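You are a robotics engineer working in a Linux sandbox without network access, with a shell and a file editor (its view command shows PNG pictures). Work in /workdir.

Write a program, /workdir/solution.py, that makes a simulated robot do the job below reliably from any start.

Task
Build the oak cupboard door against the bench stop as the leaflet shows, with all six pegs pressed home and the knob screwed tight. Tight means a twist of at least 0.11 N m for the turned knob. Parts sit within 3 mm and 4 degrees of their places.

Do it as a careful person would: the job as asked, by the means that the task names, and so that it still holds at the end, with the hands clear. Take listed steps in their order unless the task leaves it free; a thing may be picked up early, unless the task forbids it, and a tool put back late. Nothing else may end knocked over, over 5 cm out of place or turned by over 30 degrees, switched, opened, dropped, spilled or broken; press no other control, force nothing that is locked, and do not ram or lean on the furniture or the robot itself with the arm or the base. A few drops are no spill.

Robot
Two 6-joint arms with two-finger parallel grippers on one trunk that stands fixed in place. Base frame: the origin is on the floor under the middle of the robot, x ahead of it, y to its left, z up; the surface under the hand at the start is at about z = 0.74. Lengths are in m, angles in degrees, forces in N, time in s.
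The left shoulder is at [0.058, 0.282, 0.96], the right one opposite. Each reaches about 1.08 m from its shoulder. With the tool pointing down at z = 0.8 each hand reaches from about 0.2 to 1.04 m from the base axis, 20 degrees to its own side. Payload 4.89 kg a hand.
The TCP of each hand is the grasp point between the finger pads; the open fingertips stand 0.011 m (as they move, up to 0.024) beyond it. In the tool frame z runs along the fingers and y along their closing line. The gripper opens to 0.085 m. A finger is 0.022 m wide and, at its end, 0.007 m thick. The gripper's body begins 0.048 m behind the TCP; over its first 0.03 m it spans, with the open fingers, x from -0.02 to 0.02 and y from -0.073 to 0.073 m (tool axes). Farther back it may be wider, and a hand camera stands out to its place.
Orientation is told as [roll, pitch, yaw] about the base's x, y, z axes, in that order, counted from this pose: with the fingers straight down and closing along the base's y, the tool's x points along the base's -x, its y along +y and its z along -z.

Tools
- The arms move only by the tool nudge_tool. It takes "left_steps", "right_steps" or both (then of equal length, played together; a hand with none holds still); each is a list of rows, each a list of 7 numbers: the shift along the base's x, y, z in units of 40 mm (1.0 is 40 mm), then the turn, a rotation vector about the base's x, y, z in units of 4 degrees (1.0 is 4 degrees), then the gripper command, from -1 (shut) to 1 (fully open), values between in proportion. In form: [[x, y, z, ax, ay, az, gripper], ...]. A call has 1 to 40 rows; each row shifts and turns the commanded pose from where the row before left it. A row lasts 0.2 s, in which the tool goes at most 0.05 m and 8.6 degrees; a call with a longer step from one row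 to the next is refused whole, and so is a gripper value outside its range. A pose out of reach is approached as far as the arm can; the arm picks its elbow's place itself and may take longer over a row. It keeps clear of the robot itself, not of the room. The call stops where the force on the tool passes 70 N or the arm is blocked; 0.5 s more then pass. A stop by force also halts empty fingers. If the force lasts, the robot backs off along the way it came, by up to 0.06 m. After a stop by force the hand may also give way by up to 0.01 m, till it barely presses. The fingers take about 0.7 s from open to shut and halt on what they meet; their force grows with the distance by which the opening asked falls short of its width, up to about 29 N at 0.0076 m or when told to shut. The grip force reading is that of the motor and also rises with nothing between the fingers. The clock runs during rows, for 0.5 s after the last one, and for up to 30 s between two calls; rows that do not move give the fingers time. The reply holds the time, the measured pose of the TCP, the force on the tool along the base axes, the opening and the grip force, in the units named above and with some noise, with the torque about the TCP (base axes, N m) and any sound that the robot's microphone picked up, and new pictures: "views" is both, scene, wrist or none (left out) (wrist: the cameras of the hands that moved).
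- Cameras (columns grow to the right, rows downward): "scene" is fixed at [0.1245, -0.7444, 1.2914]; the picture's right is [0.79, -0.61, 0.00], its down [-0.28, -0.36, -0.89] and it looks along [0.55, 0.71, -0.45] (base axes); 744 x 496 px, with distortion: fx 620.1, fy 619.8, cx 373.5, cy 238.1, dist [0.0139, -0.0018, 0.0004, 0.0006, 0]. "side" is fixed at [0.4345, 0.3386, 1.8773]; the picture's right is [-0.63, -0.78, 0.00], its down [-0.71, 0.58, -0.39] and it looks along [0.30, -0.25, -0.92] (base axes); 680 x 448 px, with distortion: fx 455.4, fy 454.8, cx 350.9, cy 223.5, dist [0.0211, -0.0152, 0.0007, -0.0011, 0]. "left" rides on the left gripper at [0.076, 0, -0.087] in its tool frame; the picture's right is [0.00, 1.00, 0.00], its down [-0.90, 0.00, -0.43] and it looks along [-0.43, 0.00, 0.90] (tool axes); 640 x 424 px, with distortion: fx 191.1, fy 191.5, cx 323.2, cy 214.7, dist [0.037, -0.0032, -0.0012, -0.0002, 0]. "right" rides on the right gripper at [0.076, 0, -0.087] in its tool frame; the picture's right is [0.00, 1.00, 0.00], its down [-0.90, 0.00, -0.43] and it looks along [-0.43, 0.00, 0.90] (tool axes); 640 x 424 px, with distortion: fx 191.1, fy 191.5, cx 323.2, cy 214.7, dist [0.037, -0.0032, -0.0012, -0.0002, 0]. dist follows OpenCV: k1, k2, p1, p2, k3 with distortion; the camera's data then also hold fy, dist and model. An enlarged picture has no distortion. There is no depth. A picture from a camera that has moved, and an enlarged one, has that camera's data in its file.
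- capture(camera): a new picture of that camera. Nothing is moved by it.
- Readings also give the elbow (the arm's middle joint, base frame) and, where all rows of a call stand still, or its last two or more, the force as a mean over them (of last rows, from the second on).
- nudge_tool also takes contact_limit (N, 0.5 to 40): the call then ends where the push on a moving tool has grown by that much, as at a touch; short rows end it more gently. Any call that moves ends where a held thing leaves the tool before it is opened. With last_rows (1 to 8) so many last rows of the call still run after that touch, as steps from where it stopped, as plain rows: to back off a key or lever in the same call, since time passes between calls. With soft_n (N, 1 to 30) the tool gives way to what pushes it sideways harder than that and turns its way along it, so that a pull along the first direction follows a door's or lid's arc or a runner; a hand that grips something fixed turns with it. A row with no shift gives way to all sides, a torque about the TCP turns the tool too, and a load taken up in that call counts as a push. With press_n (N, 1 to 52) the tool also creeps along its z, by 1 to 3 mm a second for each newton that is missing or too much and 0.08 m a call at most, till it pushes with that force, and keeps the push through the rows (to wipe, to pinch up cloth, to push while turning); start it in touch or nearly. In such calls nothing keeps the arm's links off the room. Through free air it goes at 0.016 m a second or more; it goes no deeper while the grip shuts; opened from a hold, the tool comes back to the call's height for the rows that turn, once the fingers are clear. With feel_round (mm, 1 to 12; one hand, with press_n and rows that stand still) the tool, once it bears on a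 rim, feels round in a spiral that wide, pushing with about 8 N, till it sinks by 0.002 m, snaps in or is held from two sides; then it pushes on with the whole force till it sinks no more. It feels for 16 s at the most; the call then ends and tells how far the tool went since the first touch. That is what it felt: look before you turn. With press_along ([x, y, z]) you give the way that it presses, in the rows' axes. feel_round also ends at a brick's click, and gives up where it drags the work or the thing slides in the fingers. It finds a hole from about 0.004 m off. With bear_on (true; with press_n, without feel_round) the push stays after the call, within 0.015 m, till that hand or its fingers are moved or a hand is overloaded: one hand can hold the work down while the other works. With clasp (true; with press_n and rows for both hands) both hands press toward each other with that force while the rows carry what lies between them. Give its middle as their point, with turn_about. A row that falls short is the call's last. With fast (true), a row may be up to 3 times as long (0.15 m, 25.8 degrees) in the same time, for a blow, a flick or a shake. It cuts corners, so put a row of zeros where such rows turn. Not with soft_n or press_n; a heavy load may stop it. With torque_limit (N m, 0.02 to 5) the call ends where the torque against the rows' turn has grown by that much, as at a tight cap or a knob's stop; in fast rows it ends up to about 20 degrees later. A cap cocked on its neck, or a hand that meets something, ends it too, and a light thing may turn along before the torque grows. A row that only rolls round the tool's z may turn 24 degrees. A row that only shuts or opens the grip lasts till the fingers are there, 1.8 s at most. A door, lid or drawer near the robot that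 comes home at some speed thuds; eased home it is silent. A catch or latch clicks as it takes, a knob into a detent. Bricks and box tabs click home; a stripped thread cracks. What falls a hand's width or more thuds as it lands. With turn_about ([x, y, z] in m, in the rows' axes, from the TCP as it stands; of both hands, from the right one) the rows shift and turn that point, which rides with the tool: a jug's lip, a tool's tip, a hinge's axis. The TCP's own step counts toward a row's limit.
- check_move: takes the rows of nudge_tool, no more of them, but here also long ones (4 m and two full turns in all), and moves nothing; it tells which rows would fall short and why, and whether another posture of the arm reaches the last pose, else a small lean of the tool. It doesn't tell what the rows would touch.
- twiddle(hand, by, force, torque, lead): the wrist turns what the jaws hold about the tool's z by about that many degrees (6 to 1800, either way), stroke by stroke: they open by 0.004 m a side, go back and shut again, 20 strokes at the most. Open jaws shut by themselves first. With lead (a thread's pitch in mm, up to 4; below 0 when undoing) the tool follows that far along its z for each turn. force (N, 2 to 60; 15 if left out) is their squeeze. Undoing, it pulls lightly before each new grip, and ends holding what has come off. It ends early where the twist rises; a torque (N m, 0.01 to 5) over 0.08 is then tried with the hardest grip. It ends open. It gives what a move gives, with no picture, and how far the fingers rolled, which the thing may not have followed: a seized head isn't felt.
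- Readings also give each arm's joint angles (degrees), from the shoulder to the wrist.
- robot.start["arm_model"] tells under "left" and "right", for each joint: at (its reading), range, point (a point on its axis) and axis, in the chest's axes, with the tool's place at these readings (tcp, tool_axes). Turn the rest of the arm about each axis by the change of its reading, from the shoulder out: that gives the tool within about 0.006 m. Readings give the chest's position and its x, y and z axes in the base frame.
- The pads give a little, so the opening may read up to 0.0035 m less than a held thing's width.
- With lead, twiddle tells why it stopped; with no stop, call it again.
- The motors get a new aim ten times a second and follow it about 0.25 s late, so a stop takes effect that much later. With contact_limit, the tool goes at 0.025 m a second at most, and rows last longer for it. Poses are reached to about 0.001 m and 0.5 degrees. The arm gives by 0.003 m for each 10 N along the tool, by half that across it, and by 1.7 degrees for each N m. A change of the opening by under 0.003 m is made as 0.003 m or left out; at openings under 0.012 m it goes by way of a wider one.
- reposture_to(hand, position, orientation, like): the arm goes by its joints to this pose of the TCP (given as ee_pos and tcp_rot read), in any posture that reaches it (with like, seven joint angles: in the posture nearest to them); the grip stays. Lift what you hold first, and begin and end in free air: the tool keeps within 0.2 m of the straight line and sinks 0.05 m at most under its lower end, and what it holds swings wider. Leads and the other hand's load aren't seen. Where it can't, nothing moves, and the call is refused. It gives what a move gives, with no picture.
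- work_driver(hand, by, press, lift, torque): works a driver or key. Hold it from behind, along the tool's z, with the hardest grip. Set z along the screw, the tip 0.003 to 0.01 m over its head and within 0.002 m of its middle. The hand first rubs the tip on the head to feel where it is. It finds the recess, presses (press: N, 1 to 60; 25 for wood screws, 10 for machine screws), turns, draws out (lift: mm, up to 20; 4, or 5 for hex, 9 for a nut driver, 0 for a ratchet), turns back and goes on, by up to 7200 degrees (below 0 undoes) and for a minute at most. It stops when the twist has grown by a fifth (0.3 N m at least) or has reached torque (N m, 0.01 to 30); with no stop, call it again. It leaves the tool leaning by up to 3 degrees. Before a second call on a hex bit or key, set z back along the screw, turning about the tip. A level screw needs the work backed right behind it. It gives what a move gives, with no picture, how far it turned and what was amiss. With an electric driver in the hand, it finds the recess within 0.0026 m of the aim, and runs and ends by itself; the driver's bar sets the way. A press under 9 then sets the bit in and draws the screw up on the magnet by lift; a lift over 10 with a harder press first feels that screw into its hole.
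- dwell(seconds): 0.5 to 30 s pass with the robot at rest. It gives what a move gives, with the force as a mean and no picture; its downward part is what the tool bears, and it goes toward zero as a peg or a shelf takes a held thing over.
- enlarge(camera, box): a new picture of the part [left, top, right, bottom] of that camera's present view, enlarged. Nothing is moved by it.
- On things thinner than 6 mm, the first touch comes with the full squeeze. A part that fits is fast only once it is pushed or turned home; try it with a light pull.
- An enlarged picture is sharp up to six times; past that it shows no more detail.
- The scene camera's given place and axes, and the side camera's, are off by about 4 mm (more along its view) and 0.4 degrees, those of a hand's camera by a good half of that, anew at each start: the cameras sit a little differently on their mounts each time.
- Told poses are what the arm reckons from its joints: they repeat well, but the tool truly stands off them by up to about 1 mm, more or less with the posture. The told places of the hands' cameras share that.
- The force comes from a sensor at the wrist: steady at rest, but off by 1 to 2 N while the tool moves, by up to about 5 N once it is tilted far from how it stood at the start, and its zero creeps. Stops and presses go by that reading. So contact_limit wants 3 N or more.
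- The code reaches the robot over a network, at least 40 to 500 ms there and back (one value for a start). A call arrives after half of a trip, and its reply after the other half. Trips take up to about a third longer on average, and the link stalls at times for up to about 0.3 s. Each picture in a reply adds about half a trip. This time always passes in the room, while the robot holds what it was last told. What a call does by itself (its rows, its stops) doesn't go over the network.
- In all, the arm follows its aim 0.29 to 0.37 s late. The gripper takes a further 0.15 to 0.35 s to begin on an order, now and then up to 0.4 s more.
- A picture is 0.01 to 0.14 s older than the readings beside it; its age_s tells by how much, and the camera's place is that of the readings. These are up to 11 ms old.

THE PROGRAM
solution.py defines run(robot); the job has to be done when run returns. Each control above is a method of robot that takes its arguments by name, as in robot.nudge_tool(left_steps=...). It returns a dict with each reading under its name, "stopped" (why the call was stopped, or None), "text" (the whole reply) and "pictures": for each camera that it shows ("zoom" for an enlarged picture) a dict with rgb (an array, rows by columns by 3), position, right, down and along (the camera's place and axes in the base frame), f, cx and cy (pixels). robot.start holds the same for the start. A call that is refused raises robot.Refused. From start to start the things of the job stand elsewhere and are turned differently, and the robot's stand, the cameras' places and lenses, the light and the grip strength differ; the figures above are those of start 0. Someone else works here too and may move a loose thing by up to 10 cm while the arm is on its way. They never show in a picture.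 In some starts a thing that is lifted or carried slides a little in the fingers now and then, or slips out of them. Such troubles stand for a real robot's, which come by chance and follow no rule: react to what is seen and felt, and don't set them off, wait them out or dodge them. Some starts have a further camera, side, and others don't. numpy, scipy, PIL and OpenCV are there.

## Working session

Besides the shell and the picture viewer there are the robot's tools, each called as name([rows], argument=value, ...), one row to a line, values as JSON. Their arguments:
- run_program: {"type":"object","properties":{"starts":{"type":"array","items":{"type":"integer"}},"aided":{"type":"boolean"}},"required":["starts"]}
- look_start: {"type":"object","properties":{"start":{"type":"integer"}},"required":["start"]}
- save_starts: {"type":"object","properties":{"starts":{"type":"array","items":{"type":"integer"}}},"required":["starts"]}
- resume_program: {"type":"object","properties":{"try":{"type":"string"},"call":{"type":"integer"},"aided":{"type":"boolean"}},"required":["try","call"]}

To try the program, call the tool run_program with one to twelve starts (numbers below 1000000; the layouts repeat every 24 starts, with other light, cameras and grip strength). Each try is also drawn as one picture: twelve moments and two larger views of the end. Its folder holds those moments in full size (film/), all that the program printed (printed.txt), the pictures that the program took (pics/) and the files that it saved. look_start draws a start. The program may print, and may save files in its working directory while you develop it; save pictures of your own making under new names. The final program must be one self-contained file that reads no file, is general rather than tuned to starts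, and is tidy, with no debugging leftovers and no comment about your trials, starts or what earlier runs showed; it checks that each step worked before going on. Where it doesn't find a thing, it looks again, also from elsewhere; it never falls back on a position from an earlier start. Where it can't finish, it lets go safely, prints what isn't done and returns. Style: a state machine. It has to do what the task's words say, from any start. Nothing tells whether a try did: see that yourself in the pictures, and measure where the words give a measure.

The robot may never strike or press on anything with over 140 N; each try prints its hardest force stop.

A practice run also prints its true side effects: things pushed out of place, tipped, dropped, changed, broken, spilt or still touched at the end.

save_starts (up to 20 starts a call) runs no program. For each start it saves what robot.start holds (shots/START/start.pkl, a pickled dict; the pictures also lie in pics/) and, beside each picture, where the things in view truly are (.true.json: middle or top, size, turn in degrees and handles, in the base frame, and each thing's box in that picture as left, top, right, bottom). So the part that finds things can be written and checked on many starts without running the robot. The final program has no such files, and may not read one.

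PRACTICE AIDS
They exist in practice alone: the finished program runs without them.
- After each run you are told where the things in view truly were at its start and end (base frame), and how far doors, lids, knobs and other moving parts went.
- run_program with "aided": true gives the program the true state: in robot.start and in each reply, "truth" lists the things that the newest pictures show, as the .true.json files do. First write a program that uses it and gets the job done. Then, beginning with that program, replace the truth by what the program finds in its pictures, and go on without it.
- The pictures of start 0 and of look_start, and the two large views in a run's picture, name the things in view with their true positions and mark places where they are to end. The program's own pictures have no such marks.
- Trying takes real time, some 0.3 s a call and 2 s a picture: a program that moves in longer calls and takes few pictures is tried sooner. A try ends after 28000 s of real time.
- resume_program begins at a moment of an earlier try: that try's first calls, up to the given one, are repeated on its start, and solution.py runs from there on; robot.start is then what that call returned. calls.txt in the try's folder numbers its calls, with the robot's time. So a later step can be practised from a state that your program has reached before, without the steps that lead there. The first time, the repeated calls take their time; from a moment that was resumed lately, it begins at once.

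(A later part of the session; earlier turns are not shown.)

```bash
cd /workdir/dev; cat d_scene.py
```

```text
# ------------------------------------------------------------------ the bench and what lies on it
CELL, GRID_START = 0.002, np.array([0.28, -0.85])
GRID = GRID_START + CELL * np.dstack(np.mgrid[:470, :850])


def cells(points):
    """Where the points fall in a map of the bench, as pixels."""
    return ((points[..., :2] - GRID_START) / CELL)[..., ::-1]


def places(pixels):
    return GRID_START + CELL * np.asarray(pixels, float)[..., ::-1]


class Part:
    """A piece of the kit. A rail also knows which of its sides (1 left, -1 right) have a groove."""

    def __init__(self, kind, pose, shape=None):
        self.kind, self.pose, self.shape = kind, pose, shape or SHAPES[kind]
        self.fitted, self.grooves = False, {}

    @property
    def centre(self):
        return self.pose[:3, 3]

    @property
    def points(self):
        return apply(self.pose, self.shape.points)

    @property
    def blocks(self):
        return [Block(self.pose, low, high) for low, high in self.shape.boxes]

    def distance(self, other):
        return min(block.distance(other.points).min() for block in self.blocks)

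    @property
    def askew(self):
        """Whether it is an oak part that does not lie flat on the bench."""
        return isinstance(self.shape, Oak) and (self.shape is not SHAPES[self.kind]
                                                or self.pose[2, 2] < 0.999 or self.centre[2] > BENCH + 0.003)

    @property
    def standing(self):
        """Whether it is a peg or the knob with its foot down."""
        return isinstance(self.shape, Turned) and self.pose[2, 0] < -0.9

    @contextlib.contextmanager
    def supposed_at(self, pose):
        home, self.pose = self.pose, pose
        try:
            yield
        finally:
            self.pose = home

    def stands_at(self, point):
        return self.standing and length((self.centre - point)[:2]) < 0.005

    @property
    def shown(self):
        """Its shape as a camera sees it: a standing peg has its stem in a hole."""
        return PEG_HEAD if self.kind == "peg" and self.standing else self.shape

    @property
    def freedom(self):
        """The ways in which a closer look may correct its pose."""
        return ANY_WAY if self.askew else STANDING if self.standing else LEVEL


def peg_holes(stile):
    return [apply(stile.pose, (k * PITCH, HOLE_IN - WIDTH / 2, THICK)) for k in (0, 1, -1)]


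def knob_seat(stile):
    """Where the middle of the knob's head belongs."""
    return apply(stile.pose, (STUD_AT, 0, THICK + SHAPES["knob"].foot))


class Scene:
    """What is known of the bench. The door's frame lies in the middle of the hinge stile's
    mortise face, with its x towards the stop."""

    def __init__(self):
        self.parts = []
        self.doubted = []                   # places where a close look did not find the part expected
        self.hinge = self.stop = self.bench = self.sheet = self.sheet_wide = None

    @property
    def door(self):
        return self.hinge.pose @ flat(0, -WIDTH / 2, 90, 0)

    def on_door(self, x, y, yaw=0.0):
        return self.door @ flat(x, y, yaw, 0)

    def in_door(self, pose):
        """The x, y and yaw of a pose in the door's frame."""
        local = inverse(self.door) @ pose
        return local[0, 3], local[1, 3], yaw_of(local)

    def loose(self, *kinds):
        return [p for p in self.parts if not p.fitted and p.kind in (kinds or KIT.keys() - {"rack"})]

    def fitted(self, kind):
        return [p for p in self.parts if p.fitted and p.kind == kind]

    def missing(self):
        return collections.Counter(KIT) - collections.Counter(p.kind for p in self.parts)

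    def has_room_for(self, part):
        """Whether one of its kind is missing, and no known part of its material lies in its place."""
        spine = apply(part.pose, part.shape.core * (1, 1, 0.5))
        return self.missing()[part.kind] > 0 and not any(
            block.distance(spine).min() < -0.002
            for other in self.parts if other.shape.material == part.shape.material for block in other.blocks)

    @property
    def closing(self):
        """The closing stile, once it is fitted."""
        return next((stile for stile in self.fitted("stile") if stile is not self.hinge), None)

    def in_sockets(self):
        """The pegs and the knob that might stand in the rack, in the stiles' holes or on the stud."""
        holes = [apply(rack.pose, (u, v, 0.032)) for rack in self.loose("rack") for u, v in RACK_HOLES]
        holes += [hole + 0.012 * UP for stile in self.fitted("stile") for hole in peg_holes(stile)]
        studs = [knob_seat(self.closing) + 0.003 * UP] if self.closing else []
        return [Part("peg", upright(hole)) for hole in holes] + [Part("knob", upright(stud)) for stud in studs]

    def tenon_places(self):
        """The y of each fitted rail's free tenon, in the door's frame."""
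        tips = [apply(inverse(self.door) @ rail.pose, [(-0.075, 0, 0), (0.075, 0, 0)]) for rail in self.fitted("rail")]
        return [min(pair.tolist())[1] for pair in tips]

    def uncovered(self, part):
        """An oak part's shape, less the edges that lie inside other parts."""
        shape = copy.copy(part.shape)
        points = apply(part.pose, shape.edges.points)
        shape.edges = shape.edges.where(np.min([b.distance(points) for b in self.blocks(part)], 0) > -0.001)
        return shape

    def refit(self, views):
        """Measures the hinge stile, which takes the whole door along, and then the parts that
        have some play against it: the closing stile or, before that is on, the rails."""
        fit = Fit(views, self.hinge.shape, self.hinge.pose, 0.004)
        if fit.share() > 0.35:
            change = fit.pose @ inverse(self.hinge.pose)
            for part in self.parts:
                if part.fitted:
                    part.pose = change @ part.pose
        for part in [self.closing] if self.closing else self.fitted("rail"):
            fit = Fit(views, self.uncovered(part), part.pose, 0.003, (0.001, 0.002, 0, 0, 0, 2))
            if fit.share() > 0.35:
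                part.pose = fit.pose

    @property
    def stop_blocks(self):
        if self.stop is None:
            return []
        return [Block(self.stop, (x, y, 0), (0.058, y + wide, 0.017))
                for x, y, wide in ((WIDTH, -0.168, 0.336), (0.003, -0.168, 0.022), (0.003, 0.146, 0.022))]

    @property
    def leaflet(self):
        return Block(self.sheet, (0, -self.sheet_wide / 2, 0), (0.15, self.sheet_wide / 2, SHEET_HIGH))

    def blocks(self, *without):
        return self.stop_blocks + [b for p in self.parts if p not in without for b in p.blocks]

    def heights(self, *without):
        """A map of how high things stand over the bench."""
        heights = np.zeros(GRID.shape[:2], np.float32)
        for corners in sorted((b.corners for b in self.blocks(*without)), key=lambda c: c[:, 2].max()):
            paint(heights, cells(corners), corners[:, 2].max() - BENCH)
        return heights

    def from_edge(self, points):
        """How far the points lie inside the bench's edge."""
        return np.minimum(points[..., :2] - self.bench[0], self.bench[1] - points[..., :2]).min(-1)

    def behind_leaflet(self, eye, points):
        local, eye = apply(inverse(self.sheet), points), apply(inverse(self.sheet), eye)
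        share = -eye[0] / np.maximum(local[..., :1] - eye[0], 1e-6)
        crossing = eye + share * (local - eye)
        return ((local[..., 0] > -0.004) & (np.abs(crossing[..., 1]) < self.sheet_wide / 2 + 0.008)
                & (crossing[..., 2] < SHEET_HIGH))


class Survey:
    """Pictures of the whole bench, and the search for the parts in them."""

    def __init__(self, scene, views):
        self.scene, self.views = scene, views
        self.chance = np.random.default_rng()

    def find_fixtures(self):
        """Learns the bench's colour and outline, and where the leaflet stands."""
        probes = cloud((0.55, -0.5, BENCH), (0.9, 0.5, BENCH), 0.01)[None]
        for hand in {view.hand for view in self.views}:
            seen = [(view, view.project(probes)) for view in self.views if view.hand is hand]
            hand.bench_tint = np.median(np.concatenate([sample(v.tint, p)[v.inside(p)] for v, p in seen]), 0)
            hand.bench_light = np.median(np.concatenate([sample(v.rgb, p)[v.inside(p)] for v, p in seen])[:, 1])
        self.scene.sheet = None
        bench = self.blobs(self.mosaic([v.materials["bench"] for v in self.views], BENCH) > 0.5, 7)
        if not bench:
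            raise Trouble("the bench was not seen")
        profiles = [np.unique(coordinate, return_counts=True) for coordinate in bench[0].T]
        self.scene.bench = np.transpose([at[count > 0.4 * count.max()][[0, -1]] for at, count in profiles])
        paper = self.mosaic([v.materials["paper"] for v in self.views], BENCH) > 0.5
        sheet = self.blobs(paper & (self.scene.from_edge(GRID) > 0), 1)
        if not sheet:
            raise Trouble("the leaflet was not seen")
        corners = cv2.approxPolyDP(cv2.convexHull(sheet[0].astype(np.float32)), 0.006, True)[:, 0]
        start, end = max(zip(corners, np.roll(corners, -1, 0)), key=lambda side: side[0][1] - side[1][1])
        self.scene.sheet_wide = max(float(length(end - start)), 0.41)
        self.scene.sheet = (flat(*(start + end) / 2, bearing(end - start) + 90)
                            @ frame(axes=turn((0, SHEET_LEAN, 0))))

    def sees(self, view, points):
        """The points' pixels, and a weight that favours a steep and free line of sight."""
        pixels = view.project(points)
        weight = view.inside(pixels) * unit(view.eye - points)[..., 2] ** 4
        if self.scene.sheet is not None:
            weight[weight > 0] *= ~self.scene.behind_leaflet(view.eye, points[weight > 0])
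        return pixels, weight

    def mosaic(self, images, z):
        """A map of the images' mean, for things at the height z."""
        points = np.dstack([GRID, np.full(GRID.shape[:2], z)])
        total, weights = 0.0, 1e-9
        for view, image in zip(self.views, images):
            band = np.abs(GRID[0, :, 1] - view.eye[1]) < 0.45
            pixels, weight = np.zeros(GRID.shape), np.zeros(GRID.shape[:2])
            pixels[:, band], weight[:, band] = self.sees(view, points[:, band])
            total, weights = total + weight * sample(image, pixels), weights + weight
        return total / weights

    @staticmethod
    def blobs(mask, least_width):
        """The places of each patch of a map, the largest first."""
        mask = cv2.morphologyEx(mask.astype(np.uint8), cv2.MORPH_OPEN, np.ones((least_width,) * 2, np.uint8))
        count, labels, stats, _ = cv2.connectedComponentsWithStats(mask, connectivity=4)
        order = sorted(range(1, count), key=lambda k: -stats[k, cv2.CC_STAT_AREA])
        return [GRID[labels == k] for k in order if stats[k, cv2.CC_STAT_AREA] >= 20]

    def unexplained(self, view, material):
        """The view's mask of a material, less the parts that are known already."""
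        mask = view.materials[material].copy()
        for part in self.scene.parts:
            if part.shape.material == material:
                for block in part.blocks:
                    block.half += 0.002
                    paint(mask, view.project(block.corners), 0)
        return mask

    def leftovers(self, material):
        z, level, width = (TOP, 0.5, 5) if material == "oak" else (BENCH + 0.011, 0.35, 2)
        layer = self.mosaic([self.unexplained(view, material) for view in self.views], z)
        return self.blobs((layer > level) & (self.scene.from_edge(GRID) > 0.012), width)

    def views_of(self, point, obstacles=()):
        """The best views of a point that the obstacles do not hide."""
        def weight(view):
            ray = point + np.linspace(0.008, 0.05, 15)[:, None] * unit(view.eye - point)
            return (self.sees(view, point[None])[1][0] * view.inside(view.project(point), 12)
                    * all(block.distance(ray).min() > 0 for block in obstacles))

        weights = [weight(view) for view in self.views]
        return [self.views[k] for k in np.argsort(weights)[::-1][:4] if weights[k] > 0]

    def weigh(self, part, reach=0.006, spread=None):
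        """Moves a guessed part onto the pictures; tells how well it matches, from 0 to 1."""
        material = part.shape.material
        views = self.views_of(part.centre, [
            block for other in self.scene.parts if material == "walnut" != other.shape.material
            for block in other.blocks if block.distance(part.centre) < 0.03])

        def colour_share(mask_of):
            core = apply(part.pose, part.shown.core)[None]
            return np.mean([sample(mask_of(view), view.project(core)).mean() for view in views])

        if not views or colour_share(lambda view: view.materials[material]) < 0.3:
            return 0.0
        fit = Fit(views, part.shown, part.pose, reach, spread or part.freedom)
        part.pose = fit.pose
        doubt = 0.15 * sum(length(place - part.centre) < 0.01 for place in self.scene.doubted)
        if material == "walnut":
            return min(fit.share(), colour_share(lambda view: self.unexplained(view, material))) - doubt
        return 0.56 * fit.share("left", "right") + 0.28 * fit.share("front", "back") + 0.16 * max(
            fit.share("hole"), fit.share("front", "back") * (part.kind != "stile")) - doubt

    def accept(self, guesses, least=0.6, most=math.inf, **options):
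        """Adds the guessed parts that match well enough, the best first; tells how many."""
        scored = [(self.weigh(part, **options), part) for part in guesses if self.scene.missing()[part.kind]]
        count = 0
        for score, part in sorted(scored, key=lambda pair: -pair[0]):
            if score >= least and count < most and self.scene.has_room_for(part):
                self.scene.parts.append(part)
                count += 1
        return count

    def guesses(self, blob, material):
        """Parts that might lie squarely where the patch is."""
        middle, size, yaw = cv2.minAreaRect(blob.astype(np.float32))
        yaw += 90 * (size[1] > size[0])
        if material == "oak":
            for kind in ("stile", "rack", "rail", "board"):
                shape = SHAPES[kind]
                if (shape.body - 0.02 < max(size) < np.ptp(shape.points[:, 0]) + 0.02
                        and abs(min(size) - shape.width) < 0.014):
                    spare = (max(size) - shape.body) / 2
                    for shift in (0, spare, -spare) if abs(spare) > 0.005 else (0,):
                        yield from (Part(kind, flat(*(middle + shift * heading(yaw)[:2]), yaw + flip))
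                                    for flip in (0, 180)[:1 + (kind == "stile")])
        else:
            yield Part("knob", upright((*middle, BENCH + SHAPES["knob"].foot)))
            for way in (yaw, yaw + 180):
                yield Part("peg", flat(*(middle - 0.008 * heading(way)[:2]), way, BENCH + SHAPES["peg"].width / 2))

    def hunt(self, kind, shape, seeds):
        """Guesses for a part that lies any way on top of the known things, by a narrowing random search."""
        heights = cv2.erode(self.scene.heights(), np.ones((2, 2), np.uint8))
        rim = shape.rim.where(slice(None, None, len(shape.rim.points) // 36))
        views = self.views_of(np.array([*seeds.mean(0), TOP]))[:3]
        images = [np.log(view.red + 10) if shape.material == "oak" else view.redness / 300 for view in views]
        size = np.ptp(shape.points[:, 0])
        scatter = np.array([0.003, 0.003, 0.4 / size, 0.3 / size, 7 * (shape.material == "oak")])

        def posed(tries):
            axes = Rotation.from_euler("ZYX", tries[:, 2:], degrees=True).as_matrix()
            origins = np.c_[tries[:, :2], np.zeros(len(tries))]
            body = origins[:, None] + shape.points[::3] @ axes.transpose(0, 2, 1)
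            origins[:, 2] = BENCH + (sample(heights, cells(body)) - body[..., 2]).max(1)
            return origins, axes

        def scores(tries, gap):
            (origins, axes), total = posed(tries), np.zeros(len(tries))
            inner, outer = (origins[:, None] + (rim.points + k * gap * rim.normals) @ axes.transpose(0, 2, 1)
                            for k in (-1, 1))
            for view, image in zip(views, images):
                within, beyond = view.project(inner), view.project(outer)
                step = np.clip(sample(image, within) - sample(image, beyond), -0.1, 0.25)
                total += (step * sample(view.materials[shape.material], within)).mean(1)
            return total

        count = 30000
        tries = np.c_[self.chance.choice(seeds, count) + self.chance.normal(0, size / 8, (count, 2)),
                      self.chance.uniform(-180, 180, count),
                      self.chance.normal(0, (min(1.1 / size, 18), 2 * scatter[4]), (count, 2))
                      * (self.chance.random((count, 2)) < 0.5)]
        for share in (1, 0.7, 0.5, 0.35, 0.25, 0.15, 0.1):
            best = tries[np.argsort(-scores(tries, max(min(0.006, size / 10) * share, 0.0012)))[:int(300 * share)]]
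            tries = np.r_[best, self.chance.choice(best, 4000) + self.chance.normal(0, share * scatter, (4000, 5))]
        return [Part(kind, frame(origin, axes), shape) for origin, axes in zip(*posed(best[::10]))]

    def search(self, kind, lost_at):
        """Looks for a part that stands on end, leans on others or lies on top of them."""
        regions = self.leftovers(SHAPES[kind].material)[:4]
        if lost_at is not None and SHAPES[kind].material == "oak":
            near = (length(GRID - lost_at[:2]) < 0.1) & (self.scene.heights() > 0)
            regions += [GRID[near]] * 3 if near.any() else []
        for seeds in regions:
            guesses = [guess for shape in (SHAPES[kind], ON_EDGE.get(kind)) if shape
                       for guess in self.hunt(kind, shape, seeds)]
            if isinstance(SHAPES[kind], Turned):
                guesses += [Part(kind, frame((*seeds.mean(0), BENCH + z), turn((0, pitch, 0))))
                            for z, pitch in ((-SHAPES[kind].crown, -90), (SHAPES[kind].foot, 90))]
            if self.accept(guesses, 0.58, 1, reach=0.003, spread=ANY_WAY):
                return True
        return False

    def find_parts(self, material, earlier):
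        """Finds the parts that lie squarely on the bench, or where they were before."""
        self.accept([guess for blob in self.leftovers(material) for guess in self.guesses(blob, material)]
                    + [part for part in earlier if part.shape.material == material])

    def find_stiles(self):
        """A first search, before the cameras are calibrated; the hinge stile is the farther one."""
        self.scene.parts = []
        for blob in self.leftovers("oak"):
            self.scene.parts += [guess for guess in self.guesses(blob, "oak") if guess.kind == "stile"][:1]
        if len(self.scene.parts) != 2:
            raise Trouble("the two stiles were not found")
        hinge = max(self.scene.parts, key=lambda part: part.centre[0])
        hinge.pose, hinge.fitted = flat(*hinge.centre[:2], wrap(yaw_of(hinge.pose) + 90, 180) - 90), True
        self.scene.hinge = hinge

    def find_all(self, lost_at):
        """Replaces the scene's loose parts by those that the pictures show."""
        scene = self.scene
        earlier = [p for p in scene.parts if not p.fitted]
        scene.parts = [p for p in scene.parts if p.fitted]
        scene.refit(self.views_of(apply(scene.door, (-0.04, 0, THICK))))
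        self.find_parts("oak", earlier)
        self.accept(scene.in_sockets(), 0.2, reach=0.002)
        self.find_parts("walnut", earlier)
        for kind in KIT:
            while scene.missing()[kind] and self.search(kind, lost_at):
                pass
        for rail, old in itertools.product(scene.loose("rail"), earlier):
            if old.kind == "rail" and length(old.centre - rail.centre) < 0.005 and not rail.askew:
                same_way = rail.pose[:3, 0] @ old.pose[:3, 0]
                if abs(same_way) > 0.99:
                    rail.grooves = {side * round(same_way): seen for side, seen in old.grooves.items()}
```

run_program(starts=[48,49,50,51,52,53,55,56,58,59,60,61])

```text
start 48: the program ran to its end; ended at 994 s after 424 calls; force stops 0; side effects: none; picture: runs/035_start48/film.png
truly, at the start (base frame, m): closing stile middle [0.544, 0.102, 0.755], turned 91.0 degrees; end rail middle [0.676, 0.403, 0.75], turned -6.0 degrees; middle rail middle [0.686, 0.007, 0.75], turned -59.0 degrees; end rail middle [0.897, 0.421, 0.75], turned 10.0 degrees; tongued board middle [0.57, -0.21, 0.75], turned 174.0 degrees; tongued board middle [0.566, -0.334, 0.75], turned -141.0 degrees; tongued board middle [0.658, -0.135, 0.75], turned 87.0 degrees; tongued board middle [0.685, -0.285, 0.75], turned -110.0 degrees; tongued board middle [0.73, -0.157, 0.75], turned -87.0 degrees; tongued board middle [0.883, -0.37, 0.75], turned -29.0 degrees; joint peg middle [0.745, 0.424, 0.747], turned 65.0 degrees; joint peg middle [0.853, 0.239, 0.747], turned -71.0 degrees; joint peg middle [0.779, 0.295, 0.762], turned -90.0 degrees; joint peg middle [0.821, 0.385, 0.762], turned -90.0 degrees; joint peg middle [0.821, 0.34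, 0.762], turned -90.0 degrees; joint peg middle [0.915, 0.289, 0.747], turned 35.0 degrees
truly, at the end (base frame, m): closing stile middle [0.669, 0.049, 0.755], turned 90.0 degrees; end rail middle [0.75, 0.175, 0.75], turned -90.0 degrees; middle rail middle [0.75, 0.05, 0.75], turned -90.0 degrees; end rail middle [0.75, -0.076, 0.75], turned 90.0 degrees; tongued board middle [0.79, 0.112, 0.75], turned -90.0 degrees; tongued board middle [0.71, -0.013, 0.75], turned 90.0 degrees; tongued board middle [0.75, 0.112, 0.75], turned 90.0 degrees; tongued board middle [0.75, -0.013, 0.75], turned -90.0 degrees; tongued board middle [0.79, -0.013, 0.75], turned -90.0 degrees; tongued board middle [0.71, 0.112, 0.75], turned -90.0 degrees; joint peg middle [0.674, -0.076, 0.76], turned 67.0 degrees; joint peg middle [0.674, 0.174, 0.76], turned -65.0 degrees; joint peg middle [0.826, 0.05, 0.76], turned -90.0 degrees; joint peg middle [0.674, 0.049, 0.76], turned -90.0 degrees; joint peg middle [0.826, 0.175, 0.76], turned -90.0 degrees; joint peg middle [0.826, -0.075, 0.76], turned 81.0 degrees
The door is built.

start 49: the program ran to its end; ended at 1094 s after 475 calls; force stops 0; side effects: none; picture: runs/035_start49/film.png
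truly, at the start (base frame, m): closing stile middle [0.695, -0.008, 0.755], turned -163.0 degrees; end rail middle [0.753, 0.114, 0.75], turned -88.0 degrees; middle rail middle [0.673, 0.242, 0.75], turned -92.0 degrees; end rail middle [0.648, 0.363, 0.75], turned 69.0 degrees; tongued board middle [0.629, -0.145, 0.75], turned 105.0 degrees; tongued board middle [0.616, -0.392, 0.75], turned 31.0 degrees; tongued board middle [0.722, -0.241, 0.75], turned -94.0 degrees; tongued board middle [0.723, -0.407, 0.75], turned 95.0 degrees; tongued board middle [0.805, -0.278, 0.75], turned 104.0 degrees; tongued board middle [0.885, -0.427, 0.75], turned 130.0 degrees; joint peg middle [0.828, 0.394, 0.747], turned 91.0 degrees; joint peg middle [0.829, 0.29, 0.762], turned -90.0 degrees; joint peg middle [0.838, 0.174, 0.747], turned 171.0 degrees; joint peg middle [0.964, 0.387, 0.747], turned -51.0 degrees; joint peg middle [0.993, 0.309, 0.747], turned -55.0 degrees; joint peg middle [0.871, 0.245, 0.762], turned -90.0 degrees
truly, at the end (base frame, m): closing stile middle [0.719, -0.001, 0.755], turned 90.0 degrees; end rail middle [0.8, 0.124, 0.75], turned -90.0 degrees; middle rail middle [0.8, -0.001, 0.75], turned -90.0 degrees; end rail middle [0.8, -0.126, 0.75], turned 90.0 degrees; tongued board middle [0.84, -0.063, 0.75], turned 90.0 degrees; tongued board middle [0.76, -0.064, 0.75], turned -90.0 degrees; tongued board middle [0.84, 0.062, 0.75], turned -90.0 degrees; tongued board middle [0.8, 0.061, 0.75], turned 90.0 degrees; tongued board middle [0.8, -0.064, 0.75], turned 90.0 degrees; tongued board middle [0.76, 0.061, 0.75], turned 90.0 degrees; joint peg middle [0.724, -0.126, 0.76], turned 100.0 degrees; joint peg middle [0.724, -0.001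, 0.76], turned -91.0 degrees; joint peg middle [0.876, -0.001, 0.76], turned 75.0 degrees; joint peg middle [0.724, 0.124, 0.76], turned -80.0 degrees; joint peg middle [0.876, -0.126, 0.76], turned 101.0 degrees; joint peg middle [0.876, 0.124, 0.76], turned -90.0 degrees
the rails in the hinge stile: stopped in row 5 (left hand): the held thing left the tool; the commanded pose is now the measured one
the boards in their grooves: stopped in row 10 (right hand): the held thing left the tool; the commanded pose is now the measured one
The door is built.

start 50: the program ran to its end; ended at 951 s after 439 calls; force stops 0; side effects: none; picture: runs/035_start50/film.png
truly, at the start (base frame, m): closing stile middle [0.454, 0.017, 0.755], turned -95.0 degrees; end rail middle [0.543, 0.304, 0.75], turned -96.0 degrees; middle rail middle [0.595, 0.093, 0.75], turned -79.0 degrees; end rail middle [0.487, 0.462, 0.75], turned 28.0 degrees; tongued board middle [0.442, -0.246, 0.75], turned -87.0 degrees; tongued board middle [0.478, -0.384, 0.75], turned -111.0 degrees; tongued board middle [0.607, -0.111, 0.75], turned -89.0 degrees; tongued board middle [0.582, -0.397, 0.75], turned -131.0 degrees; tongued board middle [0.66, -0.254, 0.75], turned -5.0 degrees; tongued board middle [0.751, -0.417, 0.75], turned -66.0 degrees; joint peg middle [0.629, 0.242, 0.747], turned -4.0 degrees; joint peg middle [0.679, 0.29, 0.762], turned -90.0 degrees; joint peg middle [0.783, 0.164, 0.747], turned 115.0 degrees; joint peg middle [0.839, 0.323, 0.747], turned 53.0 degrees; joint peg middle [0.956, 0.234, 0.747], turned -33.0 degrees; joint peg middle [0.639, 0.16, 0.747], turned -170.0 degrees
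truly, at the end (base frame, m): closing stile middle [0.569, -0.002, 0.755], turned 90.0 degrees; end rail middle [0.65, 0.124, 0.75], turned -90.0 degrees; middle rail middle [0.65, -0.001, 0.75], turned -90.0 degrees; end rail middle [0.65, -0.126, 0.75], turned 90.0 degrees; tongued board middle [0.69, 0.061, 0.75], turned -90.0 degrees; tongued board middle [0.65, 0.061, 0.75], turned -90.0 degrees; tongued board middle [0.69, -0.064, 0.75], turned -90.0 degrees; tongued board middle [0.61, -0.064, 0.75], turned -90.0 degrees; tongued board middle [0.65, -0.064, 0.75], turned -90.0 degrees; tongued board middle [0.61, 0.061, 0.75], turned -90.0 degrees; joint peg middle [0.726, 0.124, 0.76], turned 40.0 degrees; joint peg middle [0.726, -0.001, 0.76], turned -90.0 degrees; joint peg middle [0.574, -0.127, 0.76], turned 17.0 degrees; joint peg middle [0.574, -0.002, 0.76], turned 60.0 degrees; joint peg middle [0.574, 0.123, 0.76], turned -56.0 degrees; joint peg middle [0.726, -0.126, 0.76], turned 172.0 degrees
The door is built.

start 51: the program ran to its end; ended at 1078 s after 487 calls; force stops 0; side effects: none; picture: runs/035_start51/film.png
truly, at the start (base frame, m): closing stile middle [0.597, -0.047, 0.755], turned 88.0 degrees; end rail middle [0.738, 0.209, 0.75], turned 10.0 degrees; middle rail middle [0.76, -0.097, 0.75], turned -144.0 degrees; end rail middle [0.708, 0.402, 0.75], turned -66.0 degrees; tongued board middle [0.62, -0.334, 0.75], turned -123.0 degrees; tongued board middle [0.644, -0.556, 0.75], turned 81.0 degrees; tongued board middle [0.71, -0.267, 0.75], turned -90.0 degrees; tongued board middle [0.728, -0.523, 0.75], turned -71.0 degrees; tongued board middle [0.833, -0.298, 0.75], turned 144.0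 degrees; tongued board middle [0.901, -0.472, 0.75], turned 79.0 degrees; joint peg middle [0.829, 0.285, 0.762], turned -90.0 degrees; joint peg middle [0.829, 0.24, 0.762], turned -90.0 degrees; joint peg middle [0.676, 0.119, 0.747], turned -53.0 degrees; joint peg middle [0.88, 0.349, 0.747], turned 178.0 degrees; joint peg middle [0.934, 0.224, 0.747], turned 52.0 degrees; joint peg middle [0.761, 0.019, 0.747], turned -153.0 degrees
truly, at the end (base frame, m): closing stile middle [0.719, -0.052, 0.755], turned 90.0 degrees; end rail middle [0.8, -0.176, 0.75], turned 90.0 degrees; middle rail middle [0.8, -0.051, 0.75], turned -90.0 degrees; end rail middle [0.8, 0.074, 0.75], turned -90.0 degrees; tongued board middle [0.8, -0.114, 0.75], turned -90.0 degrees; tongued board middle [0.76, 0.011, 0.75], turned 90.0 degrees; tongued board middle [0.84, -0.114, 0.75], turned -90.0 degrees; tongued board middle [0.76, -0.114, 0.75], turned -90.0 degrees; tongued board middle [0.84, 0.011, 0.75], turned 90.0 degrees; tongued board middle [0.8, 0.011, 0.75], turned 90.0 degrees; joint peg middle [0.724, -0.052, 0.76], turned -90.0 degrees; joint peg middle [0.876, 0.074, 0.76], turned -91.0 degrees; joint peg middle [0.876, -0.176, 0.76], turned -162.0 degrees; joint peg middle [0.724, -0.177, 0.76], turned -176.0 degrees; joint peg middle [0.724, 0.073, 0.76], turned 60.0 degrees; joint peg middle [0.876, -0.051, 0.76], turned 159.0 degrees
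the boards in their grooves: the board is not where it was
the pegs in the closing stile: the peg is not where it was
The door is built.

start 52: the program ran to its end; ended at 1137 s after 491 calls; force stops 0; side effects: none; picture: runs/035_start52/film.png
truly, at the start (base frame, m): closing stile middle [0.62, 0.046, 0.755], turned 91.0 degrees; end rail middle [0.603, 0.466, 0.75], turned -11.0 degrees; middle rail middle [0.746, 0.022, 0.75], turned 44.0 degrees; end rail middle [0.806, 0.535, 0.75], turned -5.0 degrees; tongued board middle [0.615, -0.232, 0.75], turned 130.0 degrees; tongued board middle [0.663, -0.493, 0.75], turned 95.0 degrees; tongued board middle [0.718, -0.208, 0.75], turned -84.0 degrees; tongued board middle [0.678, -0.362, 0.75], turned 60.0 degrees; tongued board middle [0.858, -0.172, 0.75], turned -81.0 degrees; tongued board middle [0.805, -0.302, 0.75], turned 99.0 degrees; joint peg middle [0.829, 0.385, 0.762], turned -90.0 degrees; joint peg middle [0.757, 0.328, 0.747], turned -134.0 degrees; joint peg middle [0.693, 0.177, 0.747], turned -171.0 degrees; joint peg middle [1.069, 0.286, 0.747], turned 116.0 degrees; joint peg middle [1.012, 0.318, 0.747], turned 112.0 degrees; joint peg middle [0.822, 0.135, 0.747], turned 120.0 degrees
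truly, at the end (base frame, m): closing stile middle [0.719, 0.049, 0.755], turned 90.0 degrees; end rail middle [0.8, -0.075, 0.75], turned 90.0 degrees; middle rail middle [0.8, 0.05, 0.75], turned -90.0 degrees; end rail middle [0.8, 0.175, 0.75], turned -90.0 degrees; tongued board middle [0.8, -0.012, 0.75], turned 90.0 degrees; tongued board middle [0.76, 0.113, 0.75], turned 90.0 degrees; tongued board middle [0.84, -0.013, 0.75], turned -90.0 degrees; tongued board middle [0.76, -0.012, 0.75], turned 90.0 degrees; tongued board middle [0.84, 0.112, 0.75], turned -90.0 degrees; tongued board middle [0.8, 0.113, 0.75], turned 90.0 degrees; joint peg middle [0.876, 0.049, 0.76], turned -89.0 degrees; joint peg middle [0.724, 0.049, 0.76], turned -141.0 degrees; joint peg middle [0.876, 0.174, 0.76], turned -154.0 degrees; joint peg middle [0.724, -0.076, 0.76], turned 99.0 degrees; joint peg middle [0.724, 0.174, 0.76], turned 58.0 degrees; joint peg middle [0.876, -0.076, 0.76], turned 119.0 degrees
The door is built.

start 53: the program ran to its end; ended at 1021 s after 414 calls; force stops 0; side effects: none; picture: runs/035_start53/film.png
truly, at the start (base frame, m): closing stile middle [0.482, 0.089, 0.755], turned 91.0 degrees; end rail middle [0.639, 0.024, 0.75], turned 157.0 degrees; middle rail middle [0.572, 0.326, 0.75], turned -69.0 degrees; end rail middle [0.579, 0.504, 0.75], turned -36.0 degrees; tongued board middle [0.52, -0.195, 0.75], turned 86.0 degrees; tongued board middle [0.59, -0.493, 0.75], turned 79.0 degrees; tongued board middle [0.599, -0.183, 0.75], turned -70.0 degrees; tongued board middle [0.582, -0.327, 0.75], turned -83.0 degrees; tongued board middle [0.708, -0.242, 0.75], turned -84.0 degrees; tongued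 board middle [0.82, -0.372, 0.75], turned -30.0 degrees; joint peg middle [0.701, 0.443, 0.747], turned 23.0 degrees; joint peg middle [0.705, 0.325, 0.762], turned -99.0 degrees; joint peg middle [0.698, 0.281, 0.762], turned -99.0 degrees; joint peg middle [0.766, 0.431, 0.747], turned -128.0 degrees; joint peg middle [0.747, 0.318, 0.762], turned -99.0 degrees; joint peg middle [0.815, 0.296, 0.747], turned -170.0 degrees
truly, at the end (base frame, m): closing stile middle [0.619, 0.051, 0.755], turned 90.0 degrees; end rail middle [0.7, -0.074, 0.75], turned 90.0 degrees; middle rail middle [0.7, 0.051, 0.75], turned -90.0 degrees; end rail middle [0.7, 0.176, 0.75], turned -90.0 degrees; tongued board middle [0.74, 0.113, 0.75], turned 90.0 degrees; tongued board middle [0.66, 0.114, 0.75], turned 90.0 degrees; tongued board middle [0.739, -0.012, 0.75], turned -90.0 degrees; tongued board middle [0.7, 0.114, 0.75], turned -90.0 degrees; tongued board middle [0.699, -0.011, 0.75], turned -90.0 degrees; tongued board middle [0.659, -0.011, 0.75], turned -90.0 degrees; joint peg middle [0.624, 0.051, 0.76], turned 19.0 degrees; joint peg middle [0.776, 0.175, 0.76], turned -99.0 degrees; joint peg middle [0.776, 0.05, 0.76], turned -100.0 degrees; joint peg middle [0.624, 0.176, 0.76], turned -120.0 degrees; joint peg middle [0.776, -0.075, 0.76], turned -99.0 degrees; joint peg middle [0.624, -0.074, 0.76], turned -132.0 degrees
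The door is built.

start 55: the program ran to its end; ended at 1248 s after 510 calls; force stops 0; side effects: none; picture: runs/035_start55/film.png
truly, at the start (base frame, m): closing stile middle [0.492, 0.023, 0.755], turned 92.0 degrees; end rail middle [0.568, 0.341, 0.75], turned -86.0 degrees; middle rail middle [0.589, 0.256, 0.75], turned -94.0 degrees; end rail middle [0.661, 0.51, 0.75], turned -74.0 degrees; tongued board middle [0.514, -0.211, 0.75], turned -163.0 degrees; tongued board middle [0.549, -0.369, 0.75], turned -98.0 degrees; tongued board middle [0.718, 0.004, 0.75], turned -92.0 degrees; tongued board middle [0.626, -0.36, 0.75], turned -102.0 degrees; tongued board middle [0.667, -0.173, 0.75], turned 73.0 degrees; tongued board middle [0.721, -0.338, 0.75], turned -110.0 degrees; joint peg middle [0.687, 0.381, 0.747], turned -110.0 degrees; joint peg middle [0.729, 0.34, 0.762], turned -90.0 degrees; joint peg middle [0.625, 0.107, 0.747], turned 144.0 degrees; joint peg middle [0.786, 0.431, 0.747], turned 155.0 degrees; joint peg middle [0.942, 0.334, 0.747], turned 34.0 degrees; joint peg middle [0.826, 0.306, 0.747], turned -26.0 degrees
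truly, at the end (base frame, m): closing stile middle [0.619, 0.051, 0.755], turned 90.0 degrees; end rail middle [0.7, 0.176, 0.75], turned -90.0 degrees; middle rail middle [0.7, 0.051, 0.75], turned -90.0 degrees; end rail middle [0.7, -0.074, 0.75], turned 90.0 degrees; tongued board middle [0.739, -0.012, 0.75], turned 90.0 degrees; tongued board middle [0.66, 0.114, 0.75], turned -90.0 degrees; tongued board middle [0.699, -0.012, 0.75], turned -90.0 degrees; tongued board middle [0.659, -0.011, 0.75], turned -90.0 degrees; tongued board middle [0.74, 0.113, 0.75], turned 90.0 degrees; tongued board middle [0.7, 0.113, 0.75], turned -90.0 degrees; joint peg middle [0.624, 0.051, 0.76], turned -62.0 degrees; joint peg middle [0.776, 0.05, 0.76], turned -90.0 degrees; joint peg middle [0.776, -0.075, 0.76], turned 122.0 degrees; joint peg middle [0.624, -0.074, 0.76], turned 104.0 degrees; joint peg middle [0.776, 0.175, 0.76], turned 36.0 degrees; joint peg middle [0.624, 0.176, 0.76], turned -63.0 degrees
the rails in the hinge stile: the board is not where it was
the rails in the hinge stile: the rail is not home
The door is built.

start 56: the program ran to its end; ended at 1054 s after 461 calls; force stops 0; side effects: none; picture: runs/035_start56/film.png
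truly, at the start (base frame, m): closing stile middle [0.565, 0.061, 0.755], turned -74.0 degrees; end rail middle [0.606, 0.306, 0.75], turned -109.0 degrees; middle rail middle [0.72, 0.056, 0.75], turned -42.0 degrees; end rail middle [0.64, 0.494, 0.75], turned 155.0 degrees; tongued board middle [0.583, -0.183, 0.75], turned -107.0 degrees; tongued board middle [0.571, -0.384, 0.75], turned -99.0 degrees; tongued board middle [0.678, -0.252, 0.75], turned -90.0 degrees; tongued board middle [0.684, -0.442, 0.75], turned 109.0 degrees; tongued board middle [0.756, -0.222, 0.75], turned -72.0 degrees; tongued board middle [0.819, -0.335, 0.75], turned -148.0 degrees; joint peg middle [0.794, 0.481, 0.747], turned -59.0 degrees; joint peg middle [0.709, 0.382, 0.747], turned -3.0 degrees; joint peg middle [0.779, 0.295, 0.762], turned -90.0 degrees; joint peg middle [0.915, 0.416, 0.747], turned -157.0 degrees; joint peg middle [0.86, 0.419, 0.747], turned 98.0 degrees; joint peg middle [0.75, 0.19, 0.747], turned 84.0 degrees
truly, at the end (base frame, m): closing stile middle [0.669, 0.05, 0.755], turned 90.0 degrees; end rail middle [0.75, 0.175, 0.75], turned -90.0 degrees; middle rail middle [0.75, 0.05, 0.75], turned -90.0 degrees; end rail middle [0.75, -0.075, 0.75], turned 90.0 degrees; tongued board middle [0.789, -0.013, 0.75], turned -90.0 degrees; tongued board middle [0.709, -0.012, 0.75], turned -90.0 degrees; tongued board middle [0.79, 0.112, 0.75], turned -90.0 degrees; tongued board middle [0.71, 0.113, 0.75], turned 90.0 degrees; tongued board middle [0.749, -0.012, 0.75], turned -90.0 degrees; tongued board middle [0.75, 0.113, 0.75], turned 90.0 degrees; joint peg middle [0.674, 0.05, 0.76], turned -81.0 degrees; joint peg middle [0.826, 0.175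, 0.76], turned 61.0 degrees; joint peg middle [0.826, 0.05, 0.76], turned -90.0 degrees; joint peg middle [0.674, -0.075, 0.76], turned -122.0 degrees; joint peg middle [0.674, 0.175, 0.76], turned 101.0 degrees; joint peg middle [0.826, -0.075, 0.76], turned 118.0 degrees
the pegs in the hinge stile: the peg is not where it was
The door is built.

start 58: the program ran to its end; ended at 1088 s after 522 calls; force stops 0; side effects: none; picture: runs/035_start58/film.png
truly, at the start (base frame, m): closing stile middle [0.52, 0.138, 0.755], turned -63.0 degrees; end rail middle [0.528, 0.346, 0.75], turned 91.0 degrees; middle rail middle [0.857, 0.351, 0.75], turned 22.0 degrees; end rail middle [0.486, 0.441, 0.75], turned -69.0 degrees; tongued board middle [0.498, -0.074, 0.75], turned -97.0 degrees; tongued board middle [0.483, -0.295, 0.75], turned -78.0 degrees; tongued board middle [0.57, -0.186, 0.75], turned -97.0 degrees; tongued board middle [0.576, -0.363, 0.75], turned -173.0 degrees; tongued board middle [0.624, -0.098, 0.75], turned -1.0 degrees; tongued board middle [0.781, -0.265, 0.75], turned -166.0 degrees; joint peg middle [0.726, 0.534, 0.747], turned -176.0 degrees; joint peg middle [0.64, 0.423, 0.747], turned -19.0 degrees; joint peg middle [0.678, 0.293, 0.762], turned -93.0 degrees; joint peg middle [0.739, 0.447, 0.747], turned -118.0 degrees; joint peg middle [0.723, 0.336, 0.762], turned -93.0 degrees; joint peg middle [0.72, 0.291, 0.762], turned -93.0 degrees
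truly, at the end (base frame, m): closing stile middle [0.569, 0.048, 0.755], turned 90.0 degrees; end rail middle [0.65, -0.076, 0.75], turned 90.0 degrees; middle rail middle [0.65, 0.049, 0.75], turned 90.0 degrees; end rail middle [0.65, 0.174, 0.75], turned -90.0 degrees; tongued board middle [0.691, -0.013, 0.75], turned -90.0 degrees; tongued board middle [0.65, 0.111, 0.75], turned -90.0 degrees; tongued board middle [0.651, -0.014, 0.75], turned -90.0 degrees; tongued board middle [0.61, 0.111, 0.75], turned 90.0 degrees; tongued board middle [0.69, 0.112, 0.75], turned -90.0 degrees; tongued board middle [0.611, -0.014, 0.75], turned 90.0 degrees; joint peg middle [0.574, -0.077, 0.76], turned 113.0 degrees; joint peg middle [0.574, 0.048, 0.76], turned -18.0 degrees; joint peg middle [0.726, 0.049, 0.76], turned -93.0 degrees; joint peg middle [0.574, 0.173, 0.76], turned -119.0 degrees; joint peg middle [0.726, 0.174, 0.76], turned -93.0 degrees; joint peg middle [0.726, -0.076, 0.76], turned -93.0 degrees
the rails in the hinge stile: stopped in row 5 (left hand): the held thing left the tool; the commanded pose is now the measured one
the rails in the hinge stile: stopped in row 18 (left hand): the held thing left the tool; the commanded pose is now the measured one
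the boards in their grooves: the board is not where it was
the pegs in the closing stile: stopped in row 12 (left hand): the held thing left the tool; the commanded pose is now the measured one
The door is built.

start 59: the program ran to its end; ended at 978 s after 426 calls; force stops 0; side effects: none; picture: runs/035_start59/film.png
truly, at the start (base frame, m): closing stile middle [0.454, -0.087, 0.755], turned 92.0 degrees; end rail middle [0.519, 0.19, 0.75], turned -98.0 degrees; middle rail middle [0.594, 0.007, 0.75], turned 27.0 degrees; end rail middle [0.638, 0.429, 0.75], turned 54.0 degrees; tongued board middle [0.486, -0.304, 0.75], turned 127.0 degrees; tongued board middle [0.493, -0.463, 0.75], turned -103.0 degrees; tongued board middle [0.637, -0.149, 0.75], turned -28.0 degrees; tongued board middle [0.582, -0.379, 0.75], turned -90.0 degrees; tongued board middle [0.686, -0.266, 0.75], turned -82.0 degrees; tongued board middle [0.671, -0.468, 0.75], turned -118.0 degrees; joint peg middle [0.665, 0.319, 0.762], turned -91.0 degrees; joint peg middle [0.664, 0.274, 0.762], turned -91.0 degrees; joint peg middle [0.81, 0.087, 0.747], turned 58.0 degrees; joint peg middle [0.783, 0.282, 0.747], turned 151.0 degrees; joint peg middle [0.893, 0.122, 0.747], turned -20.0 degrees; joint peg middle [0.763, 0.141, 0.747], turned -142.0 degrees
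truly, at the end (base frame, m): closing stile middle [0.569, -0.051, 0.755], turned 90.0 degrees; end rail middle [0.65, 0.074, 0.75], turned -90.0 degrees; middle rail middle [0.65, -0.051, 0.75], turned 90.0 degrees; end rail middle [0.65, -0.176, 0.75], turned 90.0 degrees; tongued board middle [0.651, -0.114, 0.75], turned 90.0 degrees; tongued board middle [0.611, -0.114, 0.75], turned -90.0 degrees; tongued board middle [0.691, -0.114, 0.75], turned -90.0 degrees; tongued board middle [0.65, 0.011, 0.75], turned -90.0 degrees; tongued board middle [0.69, 0.011, 0.75], turned -90.0 degrees; tongued board middle [0.61, 0.011, 0.75], turned -90.0 degrees; joint peg middle [0.726, -0.176, 0.76], turned -91.0 degrees; joint peg middle [0.726, -0.051, 0.76], turned -91.0 degrees; joint peg middle [0.574, -0.051, 0.76], turned 73.0 degrees; joint peg middle [0.574, -0.176, 0.76], turned -142.0 degrees; joint peg middle [0.574, 0.074, 0.76], turned -20.0 degrees; joint peg middle [0.726, 0.074, 0.76], turned -140.0 degrees
The door is built.

start 60: the program ran to its end; ended at 1199 s after 446 calls; force stops 0; side effects: none; picture: runs/035_start60/film.png
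truly, at the start (base frame, m): closing stile middle [0.635, 0.09, 0.755], turned 93.0 degrees; end rail middle [0.662, 0.293, 0.75], turned -88.0 degrees; middle rail middle [0.779, -0.021, 0.75], turned 171.0 degrees; end rail middle [0.821, 0.489, 0.75], turned 110.0 degrees; tongued board middle [0.617, -0.224, 0.75], turned -71.0 degrees; tongued board middle [0.724, -0.546, 0.75], turned -124.0 degrees; tongued board middle [0.714, -0.236, 0.75], turned -101.0 degrees; tongued board middle [0.65, -0.374, 0.75], turned -87.0 degrees; tongued board middle [0.807, -0.217, 0.75], turned 82.0 degrees; tongued board middle [0.757, -0.402, 0.75], turned -98.0 degrees; joint peg middle [0.701, 0.382, 0.747], turned -105.0 degrees; joint peg middle [0.829, 0.29, 0.762], turned -90.0 degrees; joint peg middle [0.833, 0.175, 0.747], turned -109.0 degrees; joint peg middle [1.03, 0.372, 0.747], turned -40.0 degrees; joint peg middle [0.908, 0.34, 0.747], turned -89.0 degrees; joint peg middle [0.91, 0.189, 0.747], turned -106.0 degrees
truly, at the end (base frame, m): closing stile middle [0.719, -0.001, 0.755], turned 90.0 degrees; end rail middle [0.8, 0.124, 0.75], turned -90.0 degrees; middle rail middle [0.8, -0.001, 0.75], turned 90.0 degrees; end rail middle [0.8, -0.126, 0.75], turned 90.0 degrees; tongued board middle [0.841, -0.063, 0.75], turned -90.0 degrees; tongued board middle [0.76, 0.062, 0.75], turned -90.0 degrees; tongued board middle [0.84, 0.062, 0.75], turned -90.0 degrees; tongued board middle [0.8, 0.062, 0.75], turned -90.0 degrees; tongued board middle [0.801, -0.063, 0.75], turned 90.0 degrees; tongued board middle [0.761, -0.063, 0.75], turned -90.0 degrees; joint peg middle [0.724, -0.001, 0.76], turned -100.0 degrees; joint peg middle [0.876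, 0.124, 0.76], turned -91.0 degrees; joint peg middle [0.876, -0.001, 0.76], turned -137.0 degrees; joint peg middle [0.876, -0.126, 0.76], turned 100.0 degrees; joint peg middle [0.724, 0.124, 0.76], turned -132.0 degrees; joint peg middle [0.724, -0.126, 0.76], turned -123.0 degrees
The door is built.

start 61: the program ran to its end; ended at 1083 s after 441 calls; force stops 0; side effects: none; picture: runs/035_start61/film.png
truly, at the start (base frame, m): closing stile middle [0.647, -0.137, 0.755], turned -172.0 degrees; end rail middle [0.63, 0.02, 0.75], turned -24.0 degrees; middle rail middle [0.635, 0.165, 0.75], turned -90.0 degrees; end rail middle [0.623, 0.29, 0.75], turned -1.0 degrees; tongued board middle [0.57, -0.266, 0.75], turned 164.0 degrees; tongued board middle [0.567, -0.419, 0.75], turned -126.0 degrees; tongued board middle [0.665, -0.288, 0.75], turned -89.0 degrees; tongued board middle [0.68, -0.465, 0.75], turned -102.0 degrees; tongued board middle [0.746, -0.253, 0.75], turned -121.0 degrees; tongued board middle [0.777, -0.504, 0.75], turned -118.0 degrees; joint peg middle [0.687, 0.318, 0.747], turned -13.0 degrees; joint peg middle [0.731, 0.265, 0.747], turned -90.0 degrees; joint peg middle [0.716, 0.05, 0.747], turned 109.0 degrees; joint peg middle [0.827, 0.297, 0.762], turned -84.0 degrees; joint peg middle [0.831, 0.252, 0.762], turned -84.0 degrees; joint peg middle [0.821, 0.179, 0.747], turned -105.0 degrees
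truly, at the end (base frame, m): closing stile middle [0.669, -0.051, 0.755], turned 90.0 degrees; end rail middle [0.75, 0.074, 0.75], turned -90.0 degrees; middle rail middle [0.75, -0.051, 0.75], turned -90.0 degrees; end rail middle [0.75, -0.176, 0.75], turned 90.0 degrees; tongued board middle [0.79, -0.113, 0.75], turned 90.0 degrees; tongued board middle [0.75, 0.012, 0.75], turned -90.0 degrees; tongued board middle [0.79, 0.012, 0.75], turned -90.0 degrees; tongued board middle [0.71, -0.113, 0.75], turned -90.0 degrees; tongued board middle [0.75, -0.113, 0.75], turned -90.0 degrees; tongued board middle [0.71, 0.012, 0.75], turned -90.0 degrees; joint peg middle [0.674, -0.051, 0.76], turned 39.0 degrees; joint peg middle [0.674, 0.074, 0.76], turned -81.0 degrees; joint peg middle [0.826, -0.176, 0.76], turned 97.0 degrees; joint peg middle [0.826, 0.074, 0.76], turned -84.0 degrees; joint peg middle [0.826, -0.051, 0.76], turned -84.0 degrees; joint peg middle [0.674, -0.176, 0.76], turned -53.0 degrees
The door is built.
```

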